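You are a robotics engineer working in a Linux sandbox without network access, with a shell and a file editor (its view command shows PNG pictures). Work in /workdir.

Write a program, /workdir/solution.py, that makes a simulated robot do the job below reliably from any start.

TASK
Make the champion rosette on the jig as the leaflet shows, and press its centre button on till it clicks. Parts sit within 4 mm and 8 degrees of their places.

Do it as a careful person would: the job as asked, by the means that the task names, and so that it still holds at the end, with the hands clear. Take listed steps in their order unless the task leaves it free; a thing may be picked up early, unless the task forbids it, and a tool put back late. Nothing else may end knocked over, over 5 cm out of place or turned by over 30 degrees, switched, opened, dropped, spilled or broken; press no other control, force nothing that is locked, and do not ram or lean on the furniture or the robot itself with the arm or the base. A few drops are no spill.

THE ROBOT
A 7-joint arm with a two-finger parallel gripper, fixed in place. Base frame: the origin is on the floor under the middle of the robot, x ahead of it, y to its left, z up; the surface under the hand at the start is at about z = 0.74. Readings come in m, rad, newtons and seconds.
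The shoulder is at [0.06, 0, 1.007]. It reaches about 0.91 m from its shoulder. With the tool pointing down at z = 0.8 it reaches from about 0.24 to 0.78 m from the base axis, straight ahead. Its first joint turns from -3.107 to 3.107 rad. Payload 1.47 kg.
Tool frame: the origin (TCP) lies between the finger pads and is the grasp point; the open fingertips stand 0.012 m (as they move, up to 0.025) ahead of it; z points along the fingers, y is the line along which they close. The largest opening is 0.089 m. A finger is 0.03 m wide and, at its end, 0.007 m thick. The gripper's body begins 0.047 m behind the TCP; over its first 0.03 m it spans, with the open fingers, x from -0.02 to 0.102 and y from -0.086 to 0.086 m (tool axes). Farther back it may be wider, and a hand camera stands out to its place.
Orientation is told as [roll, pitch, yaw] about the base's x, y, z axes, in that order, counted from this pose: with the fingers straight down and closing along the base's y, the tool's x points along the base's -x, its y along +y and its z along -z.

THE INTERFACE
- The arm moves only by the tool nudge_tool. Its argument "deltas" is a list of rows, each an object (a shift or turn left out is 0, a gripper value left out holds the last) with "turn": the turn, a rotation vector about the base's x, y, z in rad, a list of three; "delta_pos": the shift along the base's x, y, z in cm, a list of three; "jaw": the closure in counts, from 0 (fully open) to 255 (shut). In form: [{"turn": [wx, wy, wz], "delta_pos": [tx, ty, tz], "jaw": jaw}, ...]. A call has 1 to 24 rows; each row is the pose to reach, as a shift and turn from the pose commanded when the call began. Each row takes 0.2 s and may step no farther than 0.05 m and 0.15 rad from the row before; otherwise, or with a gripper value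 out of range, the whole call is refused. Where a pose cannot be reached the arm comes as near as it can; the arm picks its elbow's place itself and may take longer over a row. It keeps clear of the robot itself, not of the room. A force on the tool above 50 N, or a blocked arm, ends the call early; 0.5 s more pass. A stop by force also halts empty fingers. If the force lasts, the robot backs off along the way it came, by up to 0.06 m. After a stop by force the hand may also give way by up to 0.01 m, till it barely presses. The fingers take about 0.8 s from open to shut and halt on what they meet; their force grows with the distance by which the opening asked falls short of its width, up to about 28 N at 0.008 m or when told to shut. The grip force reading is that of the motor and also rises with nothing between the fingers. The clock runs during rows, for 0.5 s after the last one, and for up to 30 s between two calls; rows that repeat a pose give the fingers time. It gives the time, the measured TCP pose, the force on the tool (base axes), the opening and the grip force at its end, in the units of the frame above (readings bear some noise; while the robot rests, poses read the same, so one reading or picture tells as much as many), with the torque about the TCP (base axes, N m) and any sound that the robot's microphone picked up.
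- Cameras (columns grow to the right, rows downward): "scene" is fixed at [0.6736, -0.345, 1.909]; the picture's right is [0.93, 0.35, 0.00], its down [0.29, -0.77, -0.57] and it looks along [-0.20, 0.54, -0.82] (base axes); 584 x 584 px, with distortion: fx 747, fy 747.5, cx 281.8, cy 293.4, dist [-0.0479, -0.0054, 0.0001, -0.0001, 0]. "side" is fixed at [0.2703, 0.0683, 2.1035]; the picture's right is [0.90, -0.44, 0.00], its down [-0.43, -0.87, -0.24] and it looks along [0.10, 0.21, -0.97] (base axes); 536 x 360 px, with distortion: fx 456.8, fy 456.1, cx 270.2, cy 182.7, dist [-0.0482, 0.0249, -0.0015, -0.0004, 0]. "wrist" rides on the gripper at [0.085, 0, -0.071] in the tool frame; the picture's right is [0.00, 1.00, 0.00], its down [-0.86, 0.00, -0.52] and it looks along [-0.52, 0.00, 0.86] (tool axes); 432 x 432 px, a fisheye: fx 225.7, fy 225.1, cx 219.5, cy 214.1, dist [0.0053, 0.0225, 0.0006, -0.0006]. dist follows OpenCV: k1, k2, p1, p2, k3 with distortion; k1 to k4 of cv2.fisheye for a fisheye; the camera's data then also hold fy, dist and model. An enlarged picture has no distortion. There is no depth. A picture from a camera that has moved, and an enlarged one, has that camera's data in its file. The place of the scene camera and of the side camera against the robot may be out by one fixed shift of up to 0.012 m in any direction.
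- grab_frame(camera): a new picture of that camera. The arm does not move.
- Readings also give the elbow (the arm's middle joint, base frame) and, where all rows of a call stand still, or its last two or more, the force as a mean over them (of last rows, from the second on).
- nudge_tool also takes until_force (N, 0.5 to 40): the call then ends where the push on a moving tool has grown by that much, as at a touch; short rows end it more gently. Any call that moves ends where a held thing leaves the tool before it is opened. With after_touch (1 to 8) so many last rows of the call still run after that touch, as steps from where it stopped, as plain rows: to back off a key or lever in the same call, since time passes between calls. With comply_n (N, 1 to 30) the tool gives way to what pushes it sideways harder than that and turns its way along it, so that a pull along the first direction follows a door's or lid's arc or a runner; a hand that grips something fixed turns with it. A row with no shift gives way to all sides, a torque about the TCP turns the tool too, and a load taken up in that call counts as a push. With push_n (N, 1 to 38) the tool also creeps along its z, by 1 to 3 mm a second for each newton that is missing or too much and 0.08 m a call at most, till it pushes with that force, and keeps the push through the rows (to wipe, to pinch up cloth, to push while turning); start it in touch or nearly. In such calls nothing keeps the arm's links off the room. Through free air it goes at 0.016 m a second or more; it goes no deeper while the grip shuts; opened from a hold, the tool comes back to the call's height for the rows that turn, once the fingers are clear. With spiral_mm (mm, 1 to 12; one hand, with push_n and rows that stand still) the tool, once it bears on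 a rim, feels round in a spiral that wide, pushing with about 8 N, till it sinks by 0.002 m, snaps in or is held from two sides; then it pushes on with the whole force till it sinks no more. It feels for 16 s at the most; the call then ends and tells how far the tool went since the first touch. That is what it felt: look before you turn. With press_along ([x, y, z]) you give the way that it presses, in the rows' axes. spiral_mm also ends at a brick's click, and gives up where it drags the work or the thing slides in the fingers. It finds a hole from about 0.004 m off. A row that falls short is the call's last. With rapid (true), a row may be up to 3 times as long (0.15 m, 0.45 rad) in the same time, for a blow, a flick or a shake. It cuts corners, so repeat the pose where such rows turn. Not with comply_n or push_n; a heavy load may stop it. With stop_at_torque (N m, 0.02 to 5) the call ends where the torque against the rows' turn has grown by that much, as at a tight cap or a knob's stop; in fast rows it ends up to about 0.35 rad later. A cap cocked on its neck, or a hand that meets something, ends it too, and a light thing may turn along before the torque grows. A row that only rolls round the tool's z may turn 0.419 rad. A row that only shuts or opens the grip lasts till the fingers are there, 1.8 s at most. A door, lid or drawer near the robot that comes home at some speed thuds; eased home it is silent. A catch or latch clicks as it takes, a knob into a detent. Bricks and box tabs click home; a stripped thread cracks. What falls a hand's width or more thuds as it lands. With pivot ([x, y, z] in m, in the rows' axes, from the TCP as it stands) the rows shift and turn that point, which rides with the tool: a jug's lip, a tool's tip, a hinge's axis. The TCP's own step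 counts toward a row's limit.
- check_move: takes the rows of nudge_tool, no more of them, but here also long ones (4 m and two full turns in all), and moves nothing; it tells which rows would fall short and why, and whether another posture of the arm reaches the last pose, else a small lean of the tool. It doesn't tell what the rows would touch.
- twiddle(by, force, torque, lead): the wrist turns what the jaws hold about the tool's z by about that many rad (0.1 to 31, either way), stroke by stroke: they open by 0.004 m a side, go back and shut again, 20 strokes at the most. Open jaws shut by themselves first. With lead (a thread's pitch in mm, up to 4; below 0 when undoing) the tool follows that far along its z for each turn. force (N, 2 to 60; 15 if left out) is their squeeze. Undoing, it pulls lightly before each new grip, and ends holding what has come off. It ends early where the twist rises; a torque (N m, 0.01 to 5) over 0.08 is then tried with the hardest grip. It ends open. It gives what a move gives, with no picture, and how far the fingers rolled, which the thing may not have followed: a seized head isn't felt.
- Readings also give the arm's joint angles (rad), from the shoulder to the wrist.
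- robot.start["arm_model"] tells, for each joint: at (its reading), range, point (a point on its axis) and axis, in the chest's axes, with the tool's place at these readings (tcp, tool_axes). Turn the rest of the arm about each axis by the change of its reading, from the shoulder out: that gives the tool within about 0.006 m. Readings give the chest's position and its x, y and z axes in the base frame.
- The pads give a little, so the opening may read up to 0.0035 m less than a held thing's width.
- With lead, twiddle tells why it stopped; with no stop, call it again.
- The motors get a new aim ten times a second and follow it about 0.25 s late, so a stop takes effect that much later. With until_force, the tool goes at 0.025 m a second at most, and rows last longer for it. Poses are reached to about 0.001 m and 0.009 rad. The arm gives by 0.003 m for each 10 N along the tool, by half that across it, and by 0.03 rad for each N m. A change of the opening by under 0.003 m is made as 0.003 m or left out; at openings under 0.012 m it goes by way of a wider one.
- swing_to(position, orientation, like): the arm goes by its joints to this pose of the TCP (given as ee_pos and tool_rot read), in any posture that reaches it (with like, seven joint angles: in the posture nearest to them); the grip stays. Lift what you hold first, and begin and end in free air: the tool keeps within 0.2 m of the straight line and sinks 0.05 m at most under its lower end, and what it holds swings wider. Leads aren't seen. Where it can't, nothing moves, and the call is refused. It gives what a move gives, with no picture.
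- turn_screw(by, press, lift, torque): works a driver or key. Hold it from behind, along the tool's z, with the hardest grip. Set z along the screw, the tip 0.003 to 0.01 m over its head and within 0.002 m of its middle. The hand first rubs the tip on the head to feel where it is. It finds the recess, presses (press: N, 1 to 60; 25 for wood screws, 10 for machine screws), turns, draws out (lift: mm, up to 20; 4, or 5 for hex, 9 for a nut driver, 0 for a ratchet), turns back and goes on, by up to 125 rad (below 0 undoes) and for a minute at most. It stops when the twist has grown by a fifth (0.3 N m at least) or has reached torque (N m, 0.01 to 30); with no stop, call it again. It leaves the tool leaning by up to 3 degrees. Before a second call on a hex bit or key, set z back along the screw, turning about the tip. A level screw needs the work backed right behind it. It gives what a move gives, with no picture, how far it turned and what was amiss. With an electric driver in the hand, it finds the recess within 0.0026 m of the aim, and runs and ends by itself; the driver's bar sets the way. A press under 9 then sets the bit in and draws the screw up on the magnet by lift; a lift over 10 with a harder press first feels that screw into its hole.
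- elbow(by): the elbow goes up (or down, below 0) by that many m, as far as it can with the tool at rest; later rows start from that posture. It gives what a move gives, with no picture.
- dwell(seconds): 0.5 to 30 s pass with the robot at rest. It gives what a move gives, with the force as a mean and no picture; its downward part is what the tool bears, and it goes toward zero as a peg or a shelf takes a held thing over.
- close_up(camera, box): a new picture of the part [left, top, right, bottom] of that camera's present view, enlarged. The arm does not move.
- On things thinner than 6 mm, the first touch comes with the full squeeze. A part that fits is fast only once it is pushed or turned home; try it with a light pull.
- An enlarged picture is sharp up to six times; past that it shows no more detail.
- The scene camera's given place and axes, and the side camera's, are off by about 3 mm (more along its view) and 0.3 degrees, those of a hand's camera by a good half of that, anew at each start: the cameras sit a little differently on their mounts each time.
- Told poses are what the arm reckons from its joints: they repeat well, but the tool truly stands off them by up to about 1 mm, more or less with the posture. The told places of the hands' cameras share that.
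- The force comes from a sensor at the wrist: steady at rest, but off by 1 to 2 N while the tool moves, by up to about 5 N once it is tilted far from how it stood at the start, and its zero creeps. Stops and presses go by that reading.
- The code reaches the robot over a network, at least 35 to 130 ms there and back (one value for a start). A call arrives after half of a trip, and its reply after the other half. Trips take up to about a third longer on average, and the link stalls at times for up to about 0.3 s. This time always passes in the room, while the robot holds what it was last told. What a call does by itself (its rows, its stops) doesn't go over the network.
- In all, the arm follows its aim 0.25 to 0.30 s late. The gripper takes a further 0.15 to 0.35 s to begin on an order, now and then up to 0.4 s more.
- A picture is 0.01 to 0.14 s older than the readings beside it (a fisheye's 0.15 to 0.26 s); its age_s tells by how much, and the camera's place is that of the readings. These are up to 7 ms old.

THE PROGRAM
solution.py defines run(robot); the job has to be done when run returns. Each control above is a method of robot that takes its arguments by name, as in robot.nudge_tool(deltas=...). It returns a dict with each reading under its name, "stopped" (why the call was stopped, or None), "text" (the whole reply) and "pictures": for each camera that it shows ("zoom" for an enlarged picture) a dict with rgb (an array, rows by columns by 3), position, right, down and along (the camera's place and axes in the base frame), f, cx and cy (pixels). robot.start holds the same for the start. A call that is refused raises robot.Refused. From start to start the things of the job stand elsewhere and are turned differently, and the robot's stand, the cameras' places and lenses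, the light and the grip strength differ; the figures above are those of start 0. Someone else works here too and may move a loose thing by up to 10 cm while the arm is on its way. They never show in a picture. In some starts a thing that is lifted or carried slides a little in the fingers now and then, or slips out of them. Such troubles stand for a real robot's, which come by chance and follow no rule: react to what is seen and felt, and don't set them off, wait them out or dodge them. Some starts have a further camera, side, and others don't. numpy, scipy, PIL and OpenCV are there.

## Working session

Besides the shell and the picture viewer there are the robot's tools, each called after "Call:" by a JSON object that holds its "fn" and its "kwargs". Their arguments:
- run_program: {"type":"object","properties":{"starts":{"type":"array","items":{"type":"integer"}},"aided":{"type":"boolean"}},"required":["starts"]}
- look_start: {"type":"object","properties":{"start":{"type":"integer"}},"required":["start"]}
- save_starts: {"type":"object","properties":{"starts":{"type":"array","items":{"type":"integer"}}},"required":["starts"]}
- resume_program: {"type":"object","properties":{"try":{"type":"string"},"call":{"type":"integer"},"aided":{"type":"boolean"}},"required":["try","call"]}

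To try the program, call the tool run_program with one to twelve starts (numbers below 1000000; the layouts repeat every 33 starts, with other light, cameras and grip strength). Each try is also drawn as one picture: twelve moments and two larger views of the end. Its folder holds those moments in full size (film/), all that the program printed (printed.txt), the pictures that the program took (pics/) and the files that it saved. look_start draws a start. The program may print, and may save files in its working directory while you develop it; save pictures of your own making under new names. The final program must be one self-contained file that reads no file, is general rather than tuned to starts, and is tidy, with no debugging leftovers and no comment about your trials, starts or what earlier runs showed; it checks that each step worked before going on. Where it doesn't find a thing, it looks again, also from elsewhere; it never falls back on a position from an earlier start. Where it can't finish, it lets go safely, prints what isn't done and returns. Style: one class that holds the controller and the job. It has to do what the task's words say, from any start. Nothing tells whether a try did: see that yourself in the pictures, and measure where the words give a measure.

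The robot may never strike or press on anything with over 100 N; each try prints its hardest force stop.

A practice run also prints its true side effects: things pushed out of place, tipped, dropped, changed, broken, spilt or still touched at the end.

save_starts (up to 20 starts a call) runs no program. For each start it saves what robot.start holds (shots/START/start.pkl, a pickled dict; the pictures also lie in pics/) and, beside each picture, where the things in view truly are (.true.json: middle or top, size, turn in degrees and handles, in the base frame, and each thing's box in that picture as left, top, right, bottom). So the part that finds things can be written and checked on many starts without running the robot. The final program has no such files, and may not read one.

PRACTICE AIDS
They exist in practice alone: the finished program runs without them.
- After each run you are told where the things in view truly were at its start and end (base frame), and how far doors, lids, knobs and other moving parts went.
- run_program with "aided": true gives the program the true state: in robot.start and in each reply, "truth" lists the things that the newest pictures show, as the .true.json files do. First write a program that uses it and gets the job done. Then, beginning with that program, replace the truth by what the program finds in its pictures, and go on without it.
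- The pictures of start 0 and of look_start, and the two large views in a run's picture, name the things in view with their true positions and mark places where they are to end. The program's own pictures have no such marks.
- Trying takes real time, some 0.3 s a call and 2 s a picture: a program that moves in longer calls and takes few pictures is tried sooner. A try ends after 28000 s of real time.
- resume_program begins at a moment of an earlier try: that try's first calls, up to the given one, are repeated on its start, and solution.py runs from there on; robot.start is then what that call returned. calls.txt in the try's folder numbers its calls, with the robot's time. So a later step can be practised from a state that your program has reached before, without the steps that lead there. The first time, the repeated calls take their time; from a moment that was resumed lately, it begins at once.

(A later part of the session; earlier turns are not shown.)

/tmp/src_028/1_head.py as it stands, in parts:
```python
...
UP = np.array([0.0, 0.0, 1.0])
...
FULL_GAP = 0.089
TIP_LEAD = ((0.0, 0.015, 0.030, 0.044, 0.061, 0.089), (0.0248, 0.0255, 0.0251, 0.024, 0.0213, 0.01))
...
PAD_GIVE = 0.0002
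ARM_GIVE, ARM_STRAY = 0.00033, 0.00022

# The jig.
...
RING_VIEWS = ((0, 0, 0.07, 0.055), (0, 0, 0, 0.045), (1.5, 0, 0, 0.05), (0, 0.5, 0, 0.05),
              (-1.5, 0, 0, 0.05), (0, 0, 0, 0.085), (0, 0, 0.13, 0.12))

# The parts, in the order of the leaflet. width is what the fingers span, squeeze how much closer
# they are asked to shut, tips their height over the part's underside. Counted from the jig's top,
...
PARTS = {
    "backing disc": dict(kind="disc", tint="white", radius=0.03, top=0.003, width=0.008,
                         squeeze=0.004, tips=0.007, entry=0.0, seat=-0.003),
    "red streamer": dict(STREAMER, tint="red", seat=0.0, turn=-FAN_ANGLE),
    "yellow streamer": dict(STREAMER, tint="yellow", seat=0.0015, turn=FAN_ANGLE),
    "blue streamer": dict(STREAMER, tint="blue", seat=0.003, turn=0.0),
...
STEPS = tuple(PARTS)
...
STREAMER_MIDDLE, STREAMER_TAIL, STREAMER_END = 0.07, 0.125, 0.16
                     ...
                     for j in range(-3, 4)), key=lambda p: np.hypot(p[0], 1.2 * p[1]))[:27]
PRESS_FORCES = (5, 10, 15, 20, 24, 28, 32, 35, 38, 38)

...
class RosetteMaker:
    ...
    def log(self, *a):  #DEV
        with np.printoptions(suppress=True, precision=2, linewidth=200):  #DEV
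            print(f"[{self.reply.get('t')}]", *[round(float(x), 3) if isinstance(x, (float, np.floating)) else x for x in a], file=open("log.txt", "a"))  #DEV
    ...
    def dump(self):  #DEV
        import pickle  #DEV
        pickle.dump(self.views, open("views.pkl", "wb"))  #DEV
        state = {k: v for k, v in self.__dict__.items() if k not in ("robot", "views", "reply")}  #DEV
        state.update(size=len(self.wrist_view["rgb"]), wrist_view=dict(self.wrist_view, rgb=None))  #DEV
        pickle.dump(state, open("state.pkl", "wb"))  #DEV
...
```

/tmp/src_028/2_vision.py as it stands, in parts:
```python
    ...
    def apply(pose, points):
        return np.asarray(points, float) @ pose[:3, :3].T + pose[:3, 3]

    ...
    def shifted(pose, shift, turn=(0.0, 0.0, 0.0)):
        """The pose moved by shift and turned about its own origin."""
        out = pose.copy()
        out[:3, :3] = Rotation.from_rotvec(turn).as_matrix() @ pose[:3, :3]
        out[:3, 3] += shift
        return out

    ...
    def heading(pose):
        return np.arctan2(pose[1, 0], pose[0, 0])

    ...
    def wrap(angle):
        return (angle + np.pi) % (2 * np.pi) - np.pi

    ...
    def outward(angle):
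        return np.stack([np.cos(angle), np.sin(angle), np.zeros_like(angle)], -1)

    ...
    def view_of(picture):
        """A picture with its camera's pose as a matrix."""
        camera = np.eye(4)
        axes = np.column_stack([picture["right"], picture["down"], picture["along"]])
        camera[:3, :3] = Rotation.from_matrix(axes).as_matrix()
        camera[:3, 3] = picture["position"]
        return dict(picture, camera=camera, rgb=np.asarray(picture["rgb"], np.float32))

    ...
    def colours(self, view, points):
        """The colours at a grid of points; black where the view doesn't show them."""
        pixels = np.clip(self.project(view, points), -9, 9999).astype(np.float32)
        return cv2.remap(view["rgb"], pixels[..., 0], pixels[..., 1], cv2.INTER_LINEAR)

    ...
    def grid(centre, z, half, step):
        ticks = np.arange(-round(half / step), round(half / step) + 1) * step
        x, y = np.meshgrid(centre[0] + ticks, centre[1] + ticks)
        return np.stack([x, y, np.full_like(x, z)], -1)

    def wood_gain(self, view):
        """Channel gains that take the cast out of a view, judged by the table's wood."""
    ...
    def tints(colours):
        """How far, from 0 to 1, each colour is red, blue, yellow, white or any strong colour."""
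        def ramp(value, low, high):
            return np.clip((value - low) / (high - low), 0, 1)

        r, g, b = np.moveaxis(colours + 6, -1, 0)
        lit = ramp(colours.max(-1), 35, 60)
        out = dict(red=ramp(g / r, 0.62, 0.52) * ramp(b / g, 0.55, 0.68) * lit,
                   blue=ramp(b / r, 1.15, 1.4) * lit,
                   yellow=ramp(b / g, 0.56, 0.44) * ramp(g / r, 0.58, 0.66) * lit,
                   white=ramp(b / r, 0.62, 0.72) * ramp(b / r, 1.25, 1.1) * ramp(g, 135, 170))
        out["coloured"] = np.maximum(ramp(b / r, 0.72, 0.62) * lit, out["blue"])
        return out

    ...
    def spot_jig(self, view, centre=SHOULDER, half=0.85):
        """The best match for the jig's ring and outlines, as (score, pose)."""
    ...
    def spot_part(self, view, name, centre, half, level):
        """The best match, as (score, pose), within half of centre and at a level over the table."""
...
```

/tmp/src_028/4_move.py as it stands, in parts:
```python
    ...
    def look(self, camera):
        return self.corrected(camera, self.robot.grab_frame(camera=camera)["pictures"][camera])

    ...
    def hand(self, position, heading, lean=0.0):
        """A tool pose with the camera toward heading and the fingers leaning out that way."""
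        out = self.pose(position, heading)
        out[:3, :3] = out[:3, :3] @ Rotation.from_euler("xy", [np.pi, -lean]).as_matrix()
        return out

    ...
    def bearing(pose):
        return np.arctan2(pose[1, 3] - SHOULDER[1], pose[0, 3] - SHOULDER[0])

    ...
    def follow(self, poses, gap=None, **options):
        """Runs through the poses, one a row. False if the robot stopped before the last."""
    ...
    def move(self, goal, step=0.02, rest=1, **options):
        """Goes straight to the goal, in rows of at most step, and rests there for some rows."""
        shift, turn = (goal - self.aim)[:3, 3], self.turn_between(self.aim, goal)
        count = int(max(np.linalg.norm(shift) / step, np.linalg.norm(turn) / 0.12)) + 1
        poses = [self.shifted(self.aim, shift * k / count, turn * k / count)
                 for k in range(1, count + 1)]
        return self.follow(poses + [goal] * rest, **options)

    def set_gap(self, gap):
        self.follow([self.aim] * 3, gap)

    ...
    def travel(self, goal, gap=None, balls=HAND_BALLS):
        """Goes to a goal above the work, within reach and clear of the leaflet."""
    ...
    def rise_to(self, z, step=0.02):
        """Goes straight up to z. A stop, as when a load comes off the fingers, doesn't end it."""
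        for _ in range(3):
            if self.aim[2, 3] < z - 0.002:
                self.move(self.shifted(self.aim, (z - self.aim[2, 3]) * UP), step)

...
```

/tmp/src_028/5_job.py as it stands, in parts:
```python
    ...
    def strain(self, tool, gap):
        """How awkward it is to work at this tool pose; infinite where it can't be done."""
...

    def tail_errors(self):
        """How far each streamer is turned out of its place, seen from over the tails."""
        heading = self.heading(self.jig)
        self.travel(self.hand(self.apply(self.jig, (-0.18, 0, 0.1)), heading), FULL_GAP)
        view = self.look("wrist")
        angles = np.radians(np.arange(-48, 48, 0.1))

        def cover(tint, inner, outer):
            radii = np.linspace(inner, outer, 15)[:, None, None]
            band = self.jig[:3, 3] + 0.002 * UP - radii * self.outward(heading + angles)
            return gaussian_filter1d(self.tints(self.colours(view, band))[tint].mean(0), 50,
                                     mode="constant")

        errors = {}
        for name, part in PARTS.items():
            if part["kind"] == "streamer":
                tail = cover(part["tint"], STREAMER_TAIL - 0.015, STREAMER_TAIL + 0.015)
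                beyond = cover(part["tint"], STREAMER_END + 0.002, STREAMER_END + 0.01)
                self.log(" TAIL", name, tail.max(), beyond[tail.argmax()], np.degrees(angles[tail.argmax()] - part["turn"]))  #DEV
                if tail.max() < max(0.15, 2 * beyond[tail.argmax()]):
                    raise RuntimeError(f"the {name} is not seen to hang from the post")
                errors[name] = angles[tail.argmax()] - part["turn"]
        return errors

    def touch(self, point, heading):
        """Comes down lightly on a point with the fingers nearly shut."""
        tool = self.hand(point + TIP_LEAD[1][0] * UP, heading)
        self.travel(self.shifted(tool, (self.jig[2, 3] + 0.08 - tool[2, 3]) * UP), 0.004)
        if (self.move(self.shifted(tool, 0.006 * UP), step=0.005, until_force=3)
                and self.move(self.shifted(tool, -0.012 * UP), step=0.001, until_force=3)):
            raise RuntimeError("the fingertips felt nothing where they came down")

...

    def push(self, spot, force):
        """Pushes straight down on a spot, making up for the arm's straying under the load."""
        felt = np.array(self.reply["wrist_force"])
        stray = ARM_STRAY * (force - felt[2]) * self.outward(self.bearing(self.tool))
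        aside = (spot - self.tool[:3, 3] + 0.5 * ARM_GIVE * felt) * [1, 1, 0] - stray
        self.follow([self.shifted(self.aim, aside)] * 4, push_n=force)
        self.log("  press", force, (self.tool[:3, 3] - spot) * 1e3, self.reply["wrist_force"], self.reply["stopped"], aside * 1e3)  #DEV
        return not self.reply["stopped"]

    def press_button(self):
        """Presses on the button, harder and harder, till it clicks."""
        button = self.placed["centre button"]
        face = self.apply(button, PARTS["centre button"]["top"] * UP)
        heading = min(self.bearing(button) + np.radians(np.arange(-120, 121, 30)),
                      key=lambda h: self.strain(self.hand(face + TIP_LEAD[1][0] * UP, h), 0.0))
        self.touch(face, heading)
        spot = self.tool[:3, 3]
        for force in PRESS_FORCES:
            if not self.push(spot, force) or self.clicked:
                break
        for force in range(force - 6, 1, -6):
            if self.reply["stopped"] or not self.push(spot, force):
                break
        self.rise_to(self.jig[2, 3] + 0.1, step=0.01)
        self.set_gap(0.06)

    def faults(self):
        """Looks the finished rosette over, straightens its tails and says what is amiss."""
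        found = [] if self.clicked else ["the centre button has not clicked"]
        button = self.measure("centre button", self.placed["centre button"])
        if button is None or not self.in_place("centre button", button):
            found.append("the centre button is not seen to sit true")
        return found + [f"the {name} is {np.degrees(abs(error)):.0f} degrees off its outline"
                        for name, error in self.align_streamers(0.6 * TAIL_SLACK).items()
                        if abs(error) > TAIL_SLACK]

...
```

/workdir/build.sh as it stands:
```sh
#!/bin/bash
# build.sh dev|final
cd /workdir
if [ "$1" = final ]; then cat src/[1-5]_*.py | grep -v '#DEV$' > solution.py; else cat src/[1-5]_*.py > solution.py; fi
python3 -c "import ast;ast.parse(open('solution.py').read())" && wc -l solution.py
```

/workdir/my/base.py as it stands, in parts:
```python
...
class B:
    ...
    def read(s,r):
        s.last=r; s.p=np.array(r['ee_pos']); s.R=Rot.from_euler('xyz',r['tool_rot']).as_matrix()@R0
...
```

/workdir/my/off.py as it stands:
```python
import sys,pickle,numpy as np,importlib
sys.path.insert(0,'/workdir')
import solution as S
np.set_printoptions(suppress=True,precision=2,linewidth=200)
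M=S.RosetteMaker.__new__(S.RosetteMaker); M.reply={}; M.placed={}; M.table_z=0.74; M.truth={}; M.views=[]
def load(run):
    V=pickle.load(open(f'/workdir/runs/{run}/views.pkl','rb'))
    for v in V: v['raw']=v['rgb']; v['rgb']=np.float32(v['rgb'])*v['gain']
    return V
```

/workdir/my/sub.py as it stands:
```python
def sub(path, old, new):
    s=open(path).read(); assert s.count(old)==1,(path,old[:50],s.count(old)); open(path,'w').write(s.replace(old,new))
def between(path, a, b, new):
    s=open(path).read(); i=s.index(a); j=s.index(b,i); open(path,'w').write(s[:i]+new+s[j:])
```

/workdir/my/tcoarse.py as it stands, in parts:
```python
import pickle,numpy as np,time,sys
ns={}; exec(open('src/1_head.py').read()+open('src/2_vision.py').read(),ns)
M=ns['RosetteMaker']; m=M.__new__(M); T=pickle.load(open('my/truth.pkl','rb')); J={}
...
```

```bash
cd /workdir; ./build.sh dev; nproc; cat > /tmp/hue.py <<'E'
import sys,pickle,json
sys.path.insert(0,'/workdir/my')
from off import *
T=pickle.load(open('/workdir/my/truth.pkl','rb')); J=pickle.load(open('/workdir/my/jigs.pkl','rb'))
rows=[]
for i in list(range(33))+list(range(1000,1020)):
    s=pickle.load(open(f'/workdir/shots/{i}/start.pkl','rb'))
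    for c in s['pictures']:
        v=M.view_of(s['pictures'][c]); gn=M.wood_gain(v); v['rgb']=v['rgb']*gn
        j=J[i%33][0]
        pts=M.apply(j,M.grid((-.05,0),-.016,.4,.004))[:, 70:130]
        col=M.colours(v,pts).reshape(-1,3)+6
        r,g,b=col.T; hue=g/r-b/g
        wood=(g/r>.68)&(g/r<.92)&(b/g>.52)&(b/g<.8)&(r>90)
        y=(hue>np.median(hue[wood])+.1)&(r>150) if wood.sum()>50 else None
        if y is None: continue
        rows.append((i,c,*gn,*np.percentile(hue[wood],[50,95]),np.median((b/g)[wood]),np.median(hue[y]) if y.sum()>50 else np.nan,np.median((b/g)[y]) if y.sum()>50 else np.nan))
A=np.array([r[2:] for r in rows])
print(np.nanpercentile(A,[0,2,10,50,90,98,100],axis=0))
for k in np.argsort(-A[:,4])[:6]: print(rows[k][:2],A[k])
for k in np.argsort(A[:,0])[:6]: print(rows[k][:2],A[k])
E
python3 /tmp/hue.py
```

```text
1381 solution.py
2
[[0.72 0.71 0.67 0.13 0.15 0.59 0.29 0.25]
 [0.81 0.79 0.72 0.14 0.16 0.6  0.36 0.26]
 [0.86 0.82 0.77 0.14 0.16 0.61 0.4  0.28]
 [0.99 0.94 0.87 0.15 0.17 0.62 0.46 0.32]
 [1.13 1.07 1.01 0.15 0.18 0.63 0.5  0.39]
 [1.21 1.14 1.07 0.16 0.2  0.65 0.52 0.42]
 [1.24 1.18 1.11 0.18 0.22 0.67 0.55 0.67]]
(10, 'scene') [0.72 0.71 0.67 0.15 0.22 0.6  0.29 0.67]
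(20, 'wrist') [0.84 0.81 0.78 0.15 0.21 0.61 0.42 0.34]
(1005, 'wrist') [0.8  0.82 0.82 0.15 0.2  0.61 0.5  0.25]
(1016, 'scene') [0.93 0.97 0.95 0.18 0.2  0.59 0.48 0.29]
(9, 'wrist') [0.77 0.76 0.72 0.16 0.2  0.61  nan  nan]
(1005, 'scene') [0.82 0.79 0.74 0.15 0.19 0.61 0.55 0.27]
(10, 'scene') [0.72 0.71 0.67 0.15 0.22 0.6  0.29 0.67]
(9, 'wrist') [0.77 0.76 0.72 0.16 0.2  0.61  nan  nan]
(1005, 'wrist') [0.8  0.82 0.82 0.15 0.2  0.61 0.5  0.25]
(1001, 'wrist') [0.81 0.81 0.79 0.15 0.18 0.63  nan  nan]
(1005, 'scene') [0.82 0.79 0.74 0.15 0.19 0.61 0.55 0.27]
(1006, 'wrist') [0.83 0.79 0.74 0.15 0.18 0.61 0.47 0.34]
```

```bash
cd /workdir && cat my/sub.py && python3 - <<'E'
p='/workdir/src/2_vision.py'; s=open(p).read()
old=s[s.index('        out = dict(red=ramp(g / r, 0.62'):s.index('                   white=ramp')]
new='''        hue = g / r - b / g
        out = dict(red=ramp(hue, -0.02, -0.14) * ramp(g / r, 0.72, 0.62) * lit,
                   blue=ramp(b / r, 1.12, 1.32) * lit,
                   yellow=ramp(hue, 0.21, 0.3) * ramp(np.abs(g / r - 0.82), 0.24, 0.16) * lit,
'''
open(p,'w').write(s.replace(old,new))
E
cat > my/tcoarse2.py <<'E'
import pickle,numpy as np,sys,cv2
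cv2.setNumThreads(1)
src=sys.argv[1]
ns={}; exec(open(src+'/1_head.py').read()+open(src+'/2_vision.py').read(),ns)
M=ns['RosetteMaker']; m=M.__new__(M); m.table_z=.74; T=pickle.load(open('my/truth.pkl','rb')); R={}
for i in list(range(33))+list(range(1000,1020)):
    s=pickle.load(open(f'shots/{i}/start.pkl','rb'))
    for c in ['scene']:
        v=m.view_of(s['pictures'][c]); v['rgb']=v['rgb']*m.wood_gain(v)
        sc,j=m.spot_jig(v); R[i,c,'jig']=(sc,0,0)
        for n in ns['STEPS']:
            sc,p=m.spot_part(v,n,j[:3,3],.7,.012 if 'str' in n else 0); cen=m.apply(p,[-.069,0,0] if 'str' in n else [0,0,0])
            e=np.linalg.norm(cen[:2]-T[i%33][n]['centre'][:2])*1e3
            R[i,c,n]=(sc,e,'str' in n and abs(m.wrap(m.heading(p)-np.radians(T[i%33][n]['yaw']+90)))>.1)
pickle.dump(R,open(sys.argv[2],'wb'))
E
(python3 my/tcoarse2.py /tmp/src_028 /tmp/old.pkl & python3 my/tcoarse2.py src /tmp/new.pkl; wait); cat > /tmp/cmp.py <<'E'
import pickle,numpy as np
np.set_printoptions(suppress=True,precision=2,linewidth=200)
A,B=[pickle.load(open(f'/tmp/{n}.pkl','rb')) for n in ('old','new')]
for n in sorted({k[2] for k in A}):
    print(n,[np.percentile([R[k][0] for k in R if k[2]==n and R[k][1]<25],[0,5,50]) for R in (A,B)])
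for k in A:
    if any(R[k][1]>25 or R[k][2] or R[k][0]<.45 for R in (A,B)): print(k,np.array(A[k]),np.array(B[k]))
E
python3 /tmp/cmp.py
```

```text
def sub(path, old, new):
    s=open(path).read(); assert s.count(old)==1,(path,old[:50],s.count(old)); open(path,'w').write(s.replace(old,new))
def between(path, a, b, new):
    s=open(path).read(); i=s.index(a); j=s.index(b,i); open(path,'w').write(s[:i]+new+s[j:])
backing disc [array([0.54, 0.89, 1.  ]), array([0.54, 0.89, 1.  ])]
blue frill [array([0.69, 0.75, 0.97]), array([0.69, 0.75, 0.98])]
blue streamer [array([0.54, 0.65, 0.79]), array([0.56, 0.68, 0.81])]
centre button [array([0.25, 0.61, 0.73]), array([0.25, 0.61, 0.73])]
jig [array([0.7 , 0.81, 0.85]), array([0.7 , 0.81, 0.85])]
red frill [array([0.82, 0.87, 0.97]), array([0.88, 0.9 , 0.98])]
red streamer [array([0.68, 0.75, 0.86]), array([0.68, 0.75, 0.87])]
yellow frill [array([0.19, 0.71, 0.99]), array([0.21, 0.75, 0.99])]
yellow streamer [array([0.52, 0.72, 0.81]), array([0.57, 0.73, 0.85])]
(8, 'scene', 'yellow frill') [  0.09 123.41   0.  ] [  0.06 124.94   0.  ]
(15, 'scene', 'centre button') [0.25 6.67 0.  ] [0.25 6.67 0.  ]
(18, 'scene', 'blue frill') [ 0.88 25.5   0.  ] [ 0.88 25.5   0.  ]
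(18, 'scene', 'yellow frill') [ 0.81 26.31  0.  ] [ 0.86 26.31  0.  ]
(1000, 'scene', 'red streamer') [ 0.83 24.92  0.  ] [ 0.81 25.24  0.  ]
(1000, 'scene', 'yellow streamer') [ 0.74 25.22  0.  ] [ 0.75 25.01  0.  ]
(1006, 'scene', 'backing disc') [ 0.54 92.1   0.  ] [ 0.54 92.1   0.  ]
(1006, 'scene', 'blue streamer') [ 0.54 19.64  1.  ] [ 0.56 19.47  1.  ]
(1007, 'scene', 'yellow frill') [0.19 5.39 0.  ] [0.21 5.39 0.  ]
```

```bash
cd /workdir && cat > my/twrist.py <<'E'
import pickle,numpy as np,sys,glob,os
np.set_printoptions(suppress=True,precision=2,linewidth=200)
def mk(src):
    ns={}; exec(open(src+'/1_head.py').read()+open(src+'/2_vision.py').read(),ns)
    M=ns['RosetteMaker']; m=M.__new__(M); m.table_z=.74; return m
ms=[mk('/tmp/src_028'),mk('src')]
for r in ['029_start240','017_start116','029_start230','020_start9','029_start214','017_start208','029_start245','016_start20','014_start121']:
    V=pickle.load(open(f'runs/{r}/views.pkl','rb')); o=[]; done=set()
    for a,b in zip(V,V[1:]):
        if a.get('model')=='fisheye' and b.get('name') and not b['held'] and a['t']==b['t'] and b['name'] not in done:
            n=b['name']; done.add(n); v=dict(a,rgb=np.float32(a['rgb'])*a['gain'])
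            res=[m.spot_part(v,n,b['guess'][:3,3],.15,.012 if 'str' in n else 0) for m in ms]
            o.append('%s %.2f>%.2f(%.0f)'%(n[0]+n.split()[1][0],res[0][0],res[1][0],np.linalg.norm((res[0][1]-res[1][1])[:3,3])*1e3))
    print(r,*o)
from scipy.ndimage import gaussian_filter1d
m=ms[1]; out=[]
for r,t,jig,v in pickle.load(open('my/tailviews.pkl','rb')):
    v=dict(v,rgb=np.float32(v['rgb'])*v['gain']); ang=np.radians(np.arange(-48,48,.1)); row=[]
    for tint in ('red','yellow','blue'):
        def cover(m,a,b): return gaussian_filter1d(m.tints(m.colours(v,jig[:3,3]+[0,0,.002]-np.linspace(a,b,15)[:,None,None]*m.outward(m.heading(jig)+ang)))[tint].mean(0),50,mode='constant')
        c=cover(m,.11,.14); row+=[c.max(),cover(m,.162,.17)[c.argmax()],(c.argmax()-cover(ms[0],.11,.14).argmax())/10]
    out.append(row)
    if min(row[::3])<.55 or max(row[1::3])>.05: print(r,t,np.array(row))
print(np.percentile(out,[5,50,95],axis=0))
E
python3 my/twrist.py; python3 my/tile.py /tmp/a.png 3 500 shots/1006/pics/000_scene.png shots/1007/pics/000_scene.png shots/10/pics/000_scene.png
```

```text
029_start240 bd 0.89>0.89(0) rs 0.82>0.87(0) ys 0.55>0.94(2) bs 0.80>0.81(0)
017_start116 bd 0.90>0.90(0) rs 0.87>0.90(0) ys 0.94>0.96(0) bs 0.82>0.83(0) bf 0.83>0.84(0) rf 0.90>0.93(0) yf 0.86>0.88(0) cb 0.58>0.58(0)
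029_start230 bd 0.90>0.90(0) rs 0.83>0.87(1) ys 0.94>0.96(1) bs 0.84>0.85(1) bf 0.88>0.88(0) rf 0.89>0.94(2) yf 0.95>0.98(1) cb 0.68>0.68(0)
020_start9 bd 0.91>0.91(0) rs 0.84>0.88(0) ys 0.88>0.95(1) bs 0.80>0.81(1) bf 0.84>0.85(0)
029_start214 bd 0.84>0.84(0) rs 0.87>0.89(0) ys 0.95>0.96(0) bs 0.82>0.83(1) bf 0.85>0.86(0) rf 0.93>0.94(0) yf 0.96>0.97(1) cb 0.66>0.66(0)
017_start208 bd 0.91>0.91(0) rs 0.87>0.89(0) ys 0.95>0.96(0) bs 0.83>0.83(1) bf 0.86>0.86(0) rf 0.91>0.92(0) yf 0.96>0.97(0) cb 0.63>0.63(0)
029_start245 bd 0.93>0.93(0) rs 0.87>0.89(0) ys 0.94>0.96(0) bs 0.82>0.83(1) bf 0.87>0.87(0) rf 0.95>0.95(2) yf 0.93>0.97(0) cb 0.63>0.63(0)
016_start20 bd 0.98>0.98(0) rs 0.87>0.90(1) ys 0.96>0.97(1) bs 0.83>0.84(0)
014_start121 bd 0.96>0.96(0) rs 0.86>0.88(0) ys 0.96>0.96(1) bs 0.84>0.85(0) bf 0.87>0.87(0) rf 0.92>0.93(0) yf 0.87>0.88(0) cb 0.59>0.59(0)
014_start122 741.2 [0.33 0.   0.1  0.83 0.   0.5  0.64 0.   0.  ]
024_start22 2211.2 [0.74 0.   0.   0.83 0.   0.1  0.82 0.54 0.  ]
029_start242 317.4 [0.   0.   0.   0.02 0.   0.   0.   0.   0.  ]
[[ 0.71  0.   -0.4   0.79  0.    0.    0.61  0.   -0.1 ]
 [ 0.73  0.    0.    0.83  0.    0.1   0.64  0.    0.  ]
 [ 0.74  0.    0.1   0.85  0.    0.6   0.67  0.    0.  ]]
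```

View /tmp/a.png

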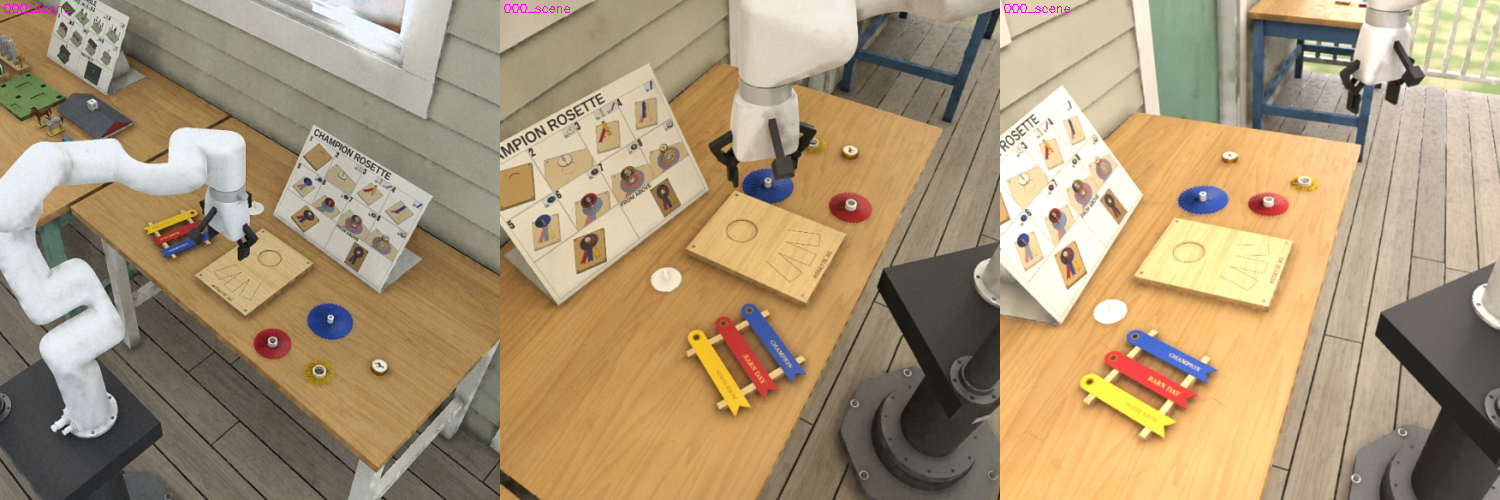

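```bash
cd /workdir && python3 - <<'E'
import sys; sys.path.insert(0,'my')
from sub import *
sub('src/2_vision.py','ramp(np.abs(g / r - 0.82), 0.24, 0.16)','ramp(np.abs(g / r - 0.87), 0.29, 0.21)')
J='src/5_job.py'
between(J,'    def tail_errors(self):','    def touch(self','''    def tail_error(self, view, name):
        """How far a streamer is turned out of its place; None if it doesn't hang from the post."""
        part = PARTS[name]
        angles = np.radians(np.arange(-48, 48, 0.1))

        def cover(inner, outer):
            band = 0.002 * UP - np.linspace(inner, outer, 15)[:, None, None] * self.outward(angles)
            seen = self.tints(self.colours(view, self.apply(self.jig, band)))[part["tint"]]
            return gaussian_filter1d(seen.mean(0), 50, mode="constant")

        tail = cover(STREAMER_TAIL - 0.015, STREAMER_TAIL + 0.015)
        beyond = cover(STREAMER_END + 0.002, STREAMER_END + 0.01)
        self.log(" TAIL", name, tail.max(), beyond[tail.argmax()], np.degrees(angles[tail.argmax()] - part["turn"]))  #DEV
        if tail.max() < max(0.15, 2 * beyond[tail.argmax()]):
            return None
        return angles[tail.argmax()] - part["turn"]

    def tail_errors(self):
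        """Looks down on the streamers' tails, from a second place if need be."""
        for spot in TAIL_VIEWS:
            self.travel(self.hand(self.apply(self.jig, spot), self.heading(self.jig)), FULL_GAP)
            view = self.look("wrist")
            errors = {name: self.tail_error(view, name) for name in STEPS
                      if PARTS[name]["kind"] == "streamer"}
            if None not in errors.values():
                return errors
        raise RuntimeError("not all three streamers are seen to hang from the post")

''')
between(J,'    def push(self, spot, force):','    def faults(self):','''    def push(self, spot, force):
        """Pushes straight down on a spot, making up for the arm's straying under the load."""
        felt = np.array(self.reply["wrist_force"])
        stray = ARM_STRAY * (force - felt[2]) * self.outward(self.bearing(self.tool))
        aside = (spot - self.tool[:3, 3] + SIDE_GIVE * felt) * [1, 1, 0] - stray
        self.follow([self.shifted(self.aim, aside)] * 3, push_n=force)
        self.log("  press", force, (self.tool[:3, 3] - spot) * 1e3, self.reply["wrist_force"], self.reply["stopped"], aside * 1e3)  #DEV
        return not self.reply["stopped"] and self.tool[2, 3] > spot[2] - 0.008

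    def press_button(self):
        """Presses on the button, harder and harder, till it clicks."""
        button = self.placed["centre button"]
        face = self.apply(button, PARTS["centre button"]["top"] * UP)
        heading = min(self.bearing(button) + np.radians(np.arange(-120, 121, 30)),
                      key=lambda h: self.strain(self.hand(face + TIP_LEAD[1][0] * UP, h), 0.0))
        self.touch(face, heading)
        spot = self.tool[:3, 3]
        for force in PRESS_FORCES:
            if not self.push(spot, force) or self.clicked:
                break
        # Going back the way the arm has given takes the load off without dragging the button.
        give = ARM_GIVE * UP + ARM_STRAY * self.outward(self.bearing(button))
        self.move(self.shifted(self.aim, (self.reply["wrist_force"][2] + 10) * give), step=0.006)
        self.log("  eased", (self.tool[:3, 3] - spot) * 1e3, self.reply["wrist_force"])  #DEV
        self.rise_to(self.jig[2, 3] + 0.1, step=0.01)
        self.set_gap(0.06)

''')
H='src/1_head.py'
sub(H,'ARM_GIVE, ARM_STRAY = 0.00033, 0.00022\n','# How far the hand gives for each newton: up and outward in a press, and to a side load.\nARM_GIVE, ARM_STRAY, SIDE_GIVE = 0.0007, 0.00022, 0.00016\n')
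sub(H,'PRESS_FORCES = (5, 10, 15, 20, 24, 28, 32, 35, 38, 38)','PRESS_FORCES = (6, 14, 21, 27, 33, 38, 38, 38)')
sub(H,'''              (-1.5, 0, 0, 0.05), (0, 0, 0, 0.085), (0, 0, 0.13, 0.12))
''','''              (-1.5, 0, 0, 0.05), (0, 0, 0, 0.085), (0, 0, 0.13, 0.12))
TAIL_VIEWS = ((-0.18, 0.0, 0.1), (-0.2, 0.03, 0.16))
''')
E
./build.sh dev; grep -h -A1 "snap" runs/01[47]_*/log.txt runs/029_*/log.txt | grep press | awk '{print $3}' | sort -n | uniq -c
```

```text
1389 solution.py
      5 20
      3 22
      7 24
     14 28
      3 32
      1 33
```

Call:
{"fn": "run_program", "kwargs": {"starts": [240,242,213,1005,1016,10,217,1001], "aided": true}}

```text
start 240: the program ran to its end; ended at 301 s after 228 calls; force stops 0; side effects: none; picture: runs/039_start240/film.png
truly, at the start (base frame, m): backing disc middle [0.343, 0.622, 0.755], turned 11.0 degrees; red streamer middle [0.176, 0.576, 0.753], turned -47.0 degrees; yellow streamer middle [0.139, 0.617, 0.753], turned -47.0 degrees; blue streamer middle [0.214, 0.536, 0.753], turned -47.0 degrees; blue frill middle [0.659, 0.334, 0.749], turned -45.0 degrees; red frill middle [0.471, 0.175, 0.748], turned -148.0 degrees; yellow frill middle [0.61, 0.082, 0.746], turned 74.0 degrees; centre button middle [0.756, 0.26, 0.747], turned -32.0 degrees
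truly, at the end (base frame, m): red streamer middle [0.404, 0.439, 0.757], turned -66.0 degrees; yellow streamer middle [0.439, 0.404, 0.758], turned -23.0 degrees; blue streamer middle [0.418, 0.418, 0.759], turned -44.0 degrees; blue frill middle [0.467, 0.467, 0.769], turned -28.0 degrees; red frill middle [0.468, 0.468, 0.771], turned -126.0 degrees; yellow frill middle [0.467, 0.468, 0.773], turned 111.0 degrees; centre button middle [0.466, 0.467, 0.779], turned -45.0 degrees; streamer rest middle [0.172, 0.572, 0.746], turned -47.0 degrees
The rosette is finished.

start 242: the program ran to its end; ended at 316 s after 228 calls; force stops 0; side effects: none; picture: runs/039_start242/film.png
truly, at the start (base frame, m): backing disc middle [0.344, 0.615, 0.755], turned 41.0 degrees; red streamer middle [0.185, 0.54, 0.753], turned -33.0 degrees; yellow streamer middle [0.139, 0.57, 0.753], turned -33.0 degrees; blue streamer middle [0.231, 0.51, 0.753], turned -33.0 degrees; blue frill middle [0.615, 0.31, 0.749], turned -100.0 degrees; red frill middle [0.447, 0.235, 0.748], turned -168.0 degrees; yellow frill middle [0.813, 0.197, 0.746], turned 123.0 degrees; centre button middle [0.622, 0.131, 0.747], turned 149.0 degrees; streamer rest middle [0.182, 0.536, 0.746], turned -33.0 degrees
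truly, at the end (base frame, m): red streamer middle [0.405, 0.437, 0.757], turned -65.0 degrees; yellow streamer middle [0.438, 0.404, 0.758], turned -25.0 degrees; blue streamer middle [0.418, 0.418, 0.759], turned -45.0 degrees; blue frill middle [0.467, 0.467, 0.769], turned -83.0 degrees; red frill middle [0.467, 0.467, 0.771], turned -154.0 degrees; yellow frill middle [0.467, 0.468, 0.773], turned 154.0 degrees; centre button middle [0.467, 0.467, 0.779], turned -44.0 degrees; streamer rest middle [0.182, 0.536, 0.746], turned -33.0 degrees
The rosette is finished.

start 213: the program ran to its end; ended at 334 s after 257 calls; force stops 0; side effects: none; picture: runs/039_start213/film.png
truly, at the start (base frame, m): backing disc middle [0.709, 0.149, 0.755], turned 38.0 degrees; red streamer middle [0.455, 0.215, 0.753], turned -83.0 degrees; yellow streamer middle [0.448, 0.27, 0.753], turned -83.0 degrees; blue streamer middle [0.461, 0.161, 0.753], turned -83.0 degrees; blue frill middle [0.646, -0.291, 0.749], turned -91.0 degrees; red frill middle [0.461, -0.274, 0.748], turned -172.0 degrees; yellow frill middle [0.517, -0.43, 0.746], turned -82.0 degrees; centre button middle [0.689, -0.453, 0.747], turned 124.0 degrees; streamer rest middle [0.449, 0.215, 0.746], turned -83.0 degrees
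truly, at the end (base frame, m): red streamer middle [0.546, -0.025, 0.757], turned -111.0 degrees; yellow streamer middle [0.545, -0.073, 0.758], turned -71.0 degrees; blue streamer middle [0.541, -0.05, 0.759], turned -91.0 degrees; blue frill middle [0.61, -0.05, 0.769], turned -65.0 degrees; red frill middle [0.611, -0.05, 0.771], turned -138.0 degrees; yellow frill middle [0.611, -0.05, 0.773], turned -39.0 degrees; centre button middle [0.61, -0.051, 0.779], turned -91.0 degrees; streamer rest middle [0.449, 0.215, 0.746], turned -83.0 degrees; rosette leaflet middle [0.872, -0.17, 0.873], turned -81.0 degrees
The rosette is finished.

start 1005: the program ran to its end; ended at 378 s after 282 calls; force stops 0; side effects: none; picture: runs/039_start1005/film.png
truly, at the start (base frame, m): backing disc middle [0.709, 0.149, 0.755], turned 38.0 degrees; red streamer middle [0.455, 0.215, 0.753], turned -83.0 degrees; yellow streamer middle [0.448, 0.27, 0.753], turned -83.0 degrees; blue streamer middle [0.461, 0.161, 0.753], turned -83.0 degrees; blue frill middle [0.646, -0.291, 0.749], turned -91.0 degrees; red frill middle [0.461, -0.274, 0.748], turned -172.0 degrees; yellow frill middle [0.517, -0.43, 0.746], turned -82.0 degrees; centre button middle [0.689, -0.453, 0.747], turned 124.0 degrees
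truly, at the end (base frame, m): red streamer middle [0.545, -0.027, 0.757], turned -110.0 degrees; yellow streamer middle [0.545, -0.074, 0.758], turned -71.0 degrees; blue streamer middle [0.541, -0.05, 0.759], turned -90.0 degrees; blue frill middle [0.61, -0.051, 0.769], turned -67.0 degrees; red frill middle [0.61, -0.051, 0.771], turned -138.0 degrees; yellow frill middle [0.61, -0.051, 0.773], turned -39.0 degrees; centre button middle [0.61, -0.051, 0.779], turned -89.0 degrees; streamer rest middle [0.449, 0.215, 0.746], turned -83.0 degrees; rosette leaflet middle [0.872, -0.17, 0.873], turned -81.0 degrees
Trying the centre button again: the centre button is not in the fingers.
The rosette is finished.

start 1016: the program ran to its end; ended at 375 s after 269 calls; force stops 0; side effects: none; picture: runs/039_start1016/film.png
truly, at the start (base frame, m): backing disc middle [0.268, 0.569, 0.755], turned -107.0 degrees; red streamer middle [0.16, 0.411, 0.753], turned -49.0 degrees; yellow streamer middle [0.124, 0.453, 0.753], turned -49.0 degrees; blue streamer middle [0.196, 0.37, 0.753], turned -49.0 degrees; blue frill middle [0.638, 0.236, 0.749], turned 128.0 degrees; red frill middle [0.477, 0.133, 0.748], turned 37.0 degrees; yellow frill middle [0.532, 0.024, 0.746], turned 31.0 degrees; centre button middle [0.651, 0.017, 0.747], turned 14.0 degrees; streamer rest middle [0.156, 0.408, 0.746], turned -49.0 degrees
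truly, at the end (base frame, m): red streamer middle [0.369, 0.33, 0.757], turned -63.0 degrees; yellow streamer middle [0.402, 0.298, 0.758], turned -25.0 degrees; blue streamer middle [0.384, 0.31, 0.759], turned -42.0 degrees; blue frill middle [0.431, 0.361, 0.769], turned 153.0 degrees; red frill middle [0.431, 0.361, 0.771], turned 63.0 degrees; yellow frill middle [0.431, 0.361, 0.773], turned 73.0 degrees; centre button middle [0.431, 0.361, 0.779], turned -47.0 degrees; rosette leaflet middle [0.615, 0.531, 0.873], turned -42.0 degrees; streamer rest middle [0.135, 0.431, 0.746], turned -49.0 degrees
Trying the yellow streamer again: the yellow streamer is not in the fingers.
The rosette is finished.

start 10: the program ran to its end; ended at 436 s after 319 calls; force stops 0; side effects: none; picture: runs/039_start10/film.png
truly, at the start (base frame, m): backing disc middle [0.392, 0.656, 0.755], turned 23.0 degrees; red streamer middle [0.216, 0.647, 0.753], turned -59.0 degrees; yellow streamer middle [0.187, 0.694, 0.753], turned -59.0 degrees; blue streamer middle [0.244, 0.6, 0.753], turned -59.0 degrees; blue frill middle [0.646, 0.355, 0.749], turned 70.0 degrees; red frill middle [0.558, 0.227, 0.748], turned 131.0 degrees; yellow frill middle [0.595, 0.104, 0.746], turned -146.0 degrees; centre button middle [0.786, 0.215, 0.747], turned 160.0 degrees
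truly, at the end (base frame, m): red streamer middle [0.405, 0.435, 0.757], turned -64.0 degrees; yellow streamer middle [0.438, 0.403, 0.758], turned -25.0 degrees; blue streamer middle [0.418, 0.417, 0.759], turned -44.0 degrees; blue frill middle [0.466, 0.467, 0.769], turned 72.0 degrees; red frill middle [0.467, 0.466, 0.771], turned 151.0 degrees; yellow frill middle [0.467, 0.466, 0.773], turned -113.0 degrees; centre button middle [0.467, 0.466, 0.779], turned -47.0 degrees; streamer rest middle [0.211, 0.644, 0.746], turned -59.0 degrees
Trying the blue frill again: the blue frill did not come up with the hand.
Trying the centre button again: stopped in row 4: the held thing left the tool; the commanded pose is now the measured one.
Looking for the button's underside: the centre button was not found lying right side up and within reach.
The rosette is finished.

start 217: the program ran to its end; ended at 301 s after 229 calls; force stops 0; side effects: none; picture: runs/039_start217/film.png
truly, at the start (base frame, m): backing disc middle [0.87, 0.148, 0.755], turned 127.0 degrees; red streamer middle [0.59, 0.19, 0.753], turned -90.0 degrees; yellow streamer middle [0.59, 0.245, 0.753], turned -90.0 degrees; blue streamer middle [0.59, 0.135, 0.753], turned -90.0 degrees; blue frill middle [0.688, -0.282, 0.749], turned -146.0 degrees; red frill middle [0.739, -0.477, 0.748], turned 41.0 degrees; yellow frill middle [0.53, -0.251, 0.746], turned 50.0 degrees; centre button middle [0.492, -0.138, 0.747], turned -57.0 degrees; streamer rest middle [0.584, 0.19, 0.746], turned -90.0 degrees
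truly, at the end (base frame, m): red streamer middle [0.645, -0.027, 0.757], turned -110.0 degrees; yellow streamer middle [0.646, -0.074, 0.758], turned -70.0 degrees; blue streamer middle [0.641, -0.05, 0.759], turned -90.0 degrees; blue frill middle [0.71, -0.05, 0.769], turned -122.0 degrees; red frill middle [0.71, -0.05, 0.771], turned 76.0 degrees; yellow frill middle [0.711, -0.05, 0.773], turned 77.0 degrees; centre button middle [0.71, -0.05, 0.779], turned -91.0 degrees; streamer rest middle [0.584, 0.19, 0.746], turned -90.0 degrees
The rosette is finished.

start 1001: the program ran to its end; ended at 319 s after 239 calls; force stops 0; side effects: none; picture: runs/039_start1001/film.png
truly, at the start (base frame, m): backing disc middle [0.344, 0.615, 0.755], turned 41.0 degrees; red streamer middle [0.185, 0.54, 0.753], turned -33.0 degrees; yellow streamer middle [0.139, 0.57, 0.753], turned -33.0 degrees; blue streamer middle [0.231, 0.51, 0.753], turned -33.0 degrees; blue frill middle [0.615, 0.31, 0.749], turned -100.0 degrees; red frill middle [0.447, 0.235, 0.748], turned -168.0 degrees; yellow frill middle [0.813, 0.197, 0.746], turned 123.0 degrees; centre button middle [0.622, 0.131, 0.747], turned 149.0 degrees; streamer rest middle [0.182, 0.536, 0.746], turned -33.0 degrees; rosette leaflet middle [0.667, 0.643, 0.873], turned -53.0 degrees
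truly, at the end (base frame, m): red streamer middle [0.404, 0.437, 0.757], turned -65.0 degrees; yellow streamer middle [0.437, 0.404, 0.758], turned -25.0 degrees; blue streamer middle [0.418, 0.418, 0.759], turned -45.0 degrees; blue frill middle [0.467, 0.467, 0.769], turned -84.0 degrees; red frill middle [0.467, 0.467, 0.771], turned -155.0 degrees; yellow frill middle [0.467, 0.467, 0.773], turned 153.0 degrees; centre button middle [0.467, 0.466, 0.779], turned -46.0 degrees; streamer rest middle [0.182, 0.536, 0.746], turned -33.0 degrees
The rosette is finished.
```

```bash
cd /workdir; rm -rf /tmp/src_039; cp -r src /tmp/src_039; ls runs/039_start10; for s in 240 242 213 1005 1016 10 217 1001; do echo == $s; awk '/ press 6/{f=1} f' runs/039_start$s/log.txt | grep -v "measure\|  fit" | cut -c1-110 | awk '/TAIL/{printf "%s ", $NF; next} {print}'; echo; done
```

```text
calls.txt
film
film.png
log.txt
pics
printed.txt
solution.py
state.pkl
views.pkl
== 240
[286.9]   press 6 [-0.2  0.2 -0.4] [-0.2, -0.5, 5.3] None [-0.79 -0.73  0.  ]
[288.1]   press 14 [-0.2  0.2 -0.6] [-1.0, -1.0, 13.0] None [-1.09 -1.72  0.  ]
[289.2]   press 21 [-0.5 -0.2 -1. ] [0.2, -0.2, 19.0] None [-1.12 -1.69  0.  ]
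[290.4] EXTRA {'heard': 'snap'}
[290.4]   press 27 [-0.3 -0.2 -2. ] [-2.6, -3.3, 26.9] None [-0.62 -1.16  0.  ]
[292.3]   eased [1.4 0.9 4.2] [-0.3, 0.2, 0.2]
[296.1]  PLACE centre button [ 0.67  0.32 -0.08  0.   -0.    1.  ]
-2.3 0.1 0.5 
== 242
[300.5]   press 6 [-0.4 -0.6 -0.7] [-0.1, -1.0, 6.1] None [-0.82 -1.01  0.  ]
[301.7]   press 14 [-0.3 -0.5 -1.1] [-1.6, -2.0, 12.8] None [-0.76 -0.87  0.  ]
[303.0]   press 21 [-0.1 -0.6 -1.6] [-1.4, -3.4, 20.3] None [-1.14 -1.18  0.  ]
[304.2] EXTRA {'heard': 'snap'}
[304.2]   press 27 [-0.6 -1.  -2.5] [-3.4, -5.5, 26.7] None [-1.09 -1.05  0.  ]
[305.8]   eased [1.5 1.7 4.4] [0.1, -0.6, 0.2]
[309.9]  PLACE centre button [ 1.1   0.25 -0.16  0.   -0.01  1.  ]
0.6 -0.1 -0.2 
== 213
[320.3]   press 6 [-0.2  0.3 -0.5] [-0.6, 1.1, 6.0] None [-1.34  0.17 -0.  ]
[321.5]   press 14 [-0.4  0.5 -0.9] [-0.5, 1.0, 12.4] None [-1.65  0.03  0.  ]
[322.7] EXTRA {'heard': 'snap'}
[322.7]   press 21 [-0.3  0.9 -1.9] [-2.0, 1.6, 20.5] None [-1.56 -0.17  0.  ]
[324.1]   eased [ 1.1 -0.8  5.8] [0.3, 0.3, -0.3]
[327.7]  PLACE centre button [ 0.86 -0.83 -0.13  0.   -0.01 -0.  ]
-1.2 -0.7 -0.6 
== 1005
[363.0]   press 6 [-0.3  0.5 -0.3] [0.1, 0.4, 5.0] None [-1.16  0.16  0.  ]
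[364.3]   press 14 [ 0.   0.6 -1.1] [-1.5, 0.5, 14.4] None [-1.66 -0.26  0.  ]
[365.6]   press 21 [ 0.   0.6 -1.2] [-2.5, 0.1, 20.8] None [-1.69 -0.39  0.  ]
[366.8] EXTRA {'heard': 'snap'}
[366.8]   press 27 [-0.5  0.6 -2.3] [-2.4, 0.9, 24.9] None [-1.76 -0.46  0.  ]
[368.5]   eased [ 1.  -0.6  6.1] [-0.1, 0.2, -0.4]
[372.0]  PLACE centre button [-0.04 -0.74 -0.08 -0.   -0.01  1.  ]
0.0 -0.2 -0.6 
== 1016
[358.9]   press 6 [-0.2 -0.7 -0.6] [0.1, -0.6, 6.3] None [-0.87 -0.81  0.  ]
[360.1]   press 14 [ 0.  -0.5 -1. ] [-0.3, -1.2, 12.9] None [-1.   -0.58  0.  ]
[361.3]   press 21 [ 0.2 -0.4 -1.4] [-1.1, -2.5, 20.8] None [-1.33 -0.93  0.  ]
[362.4]   press 27 [ 0.3 -0.5 -1.7] [-1.9, -3.9, 26.9] None [-1.35 -0.95  0.  ]
[363.6] EXTRA {'heard': 'snap'}
[363.6]   press 33 [-0.2 -1.1 -2.4] [-0.3, -3.9, 30.9] None [-1.57 -1.06  0.  ]
[365.2]   eased [-0.3  1.1  5.3] [0.5, 0.1, 0.3]
[368.8]  PLACE centre button [ 0.17  0.25 -0.04  0.   -0.   -2.  ]
1.9 -0.3 2.4 
== 10
[421.6]   press 6 [-1.4  0.1 -0.2] [-0.3, -0.1, 5.4] None [-0.91 -0.97  0.  ]
[422.7]   press 14 [-1.   0.  -0.6] [-1.0, 0.6, 11.9] None [ 0.11 -1.54  0.  ]
[423.9]   press 21 [-0.2  0.2 -0.9] [-2.0, -0.9, 20.1] None [-0.48 -1.41  0.  ]
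[425.1] EXTRA {'heard': 'snap'}
[425.1]   press 27 [-0.7  0.  -2.3] [-1.7, -0.5, 25.3] None [-1.12 -1.49  0.  ]
[426.7]   eased [2.  0.2 4. ] [-0.5, 0.0, -0.2]
[430.5]  PLACE centre button [ 0.37 -0.6  -0.12 -0.   -0.01 -2.  ]
1.3 0.3 0.6 
== 217
[285.0]   press 6 [ 0.  -0.3 -0.4] [-0.8, -0.3, 5.7] None [-1.24  0.08  0.  ]
[286.2]   press 14 [-0.3 -0.2 -0.8] [-0.3, -0.1, 12.0] None [-1.95  0.39  0.  ]
[287.4]   press 21 [-0.3  0.  -1.1] [-1.5, -0.6, 19.1] None [-1.72  0.34  0.  ]
[288.5]   press 27 [-0.3  0.2 -1.5] [-2.7, -0.4, 25.4] None [-1.67  0.04  0.  ]
[289.7] EXTRA {'heard': 'snap'}
[289.7]   press 33 [-1.1 -0.1 -2.5] [-3.1, -0.7, 32.5] None [-1.8  -0.14  0.  ]
[291.7]   eased [ 1.  -0.6  2.2] [0.0, -0.2, -0.2]
[295.2]  PLACE centre button [ 0.74 -0.33 -0.04 -0.01  0.    0.  ]
0.7 0.2 -0.1 
== 1001
[305.2]   press 6 [-0.9  0.3 -0.6] [-0.8, -0.1, 5.0] None [-0.93 -1.01  0.  ]
[306.4]   press 14 [-0.8  0.1 -1.1] [-1.7, 0.2, 12.6] None [-0.53 -1.81  0.  ]
[307.6] EXTRA {'heard': 'snap'}
[307.6]   press 21 [-1.2  0.3 -2.1] [-3.2, -0.3, 18.6] None [-0.69 -1.46  0.  ]
[309.2]   eased [ 1.7 -0.6  2.5] [-0.6, -0.3, -0.1]
[313.0]  PLACE centre button [ 0.39 -0.29 -0.05 -0.01 -0.01  0.  ]
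0.0 -0.1 -0.2 
```

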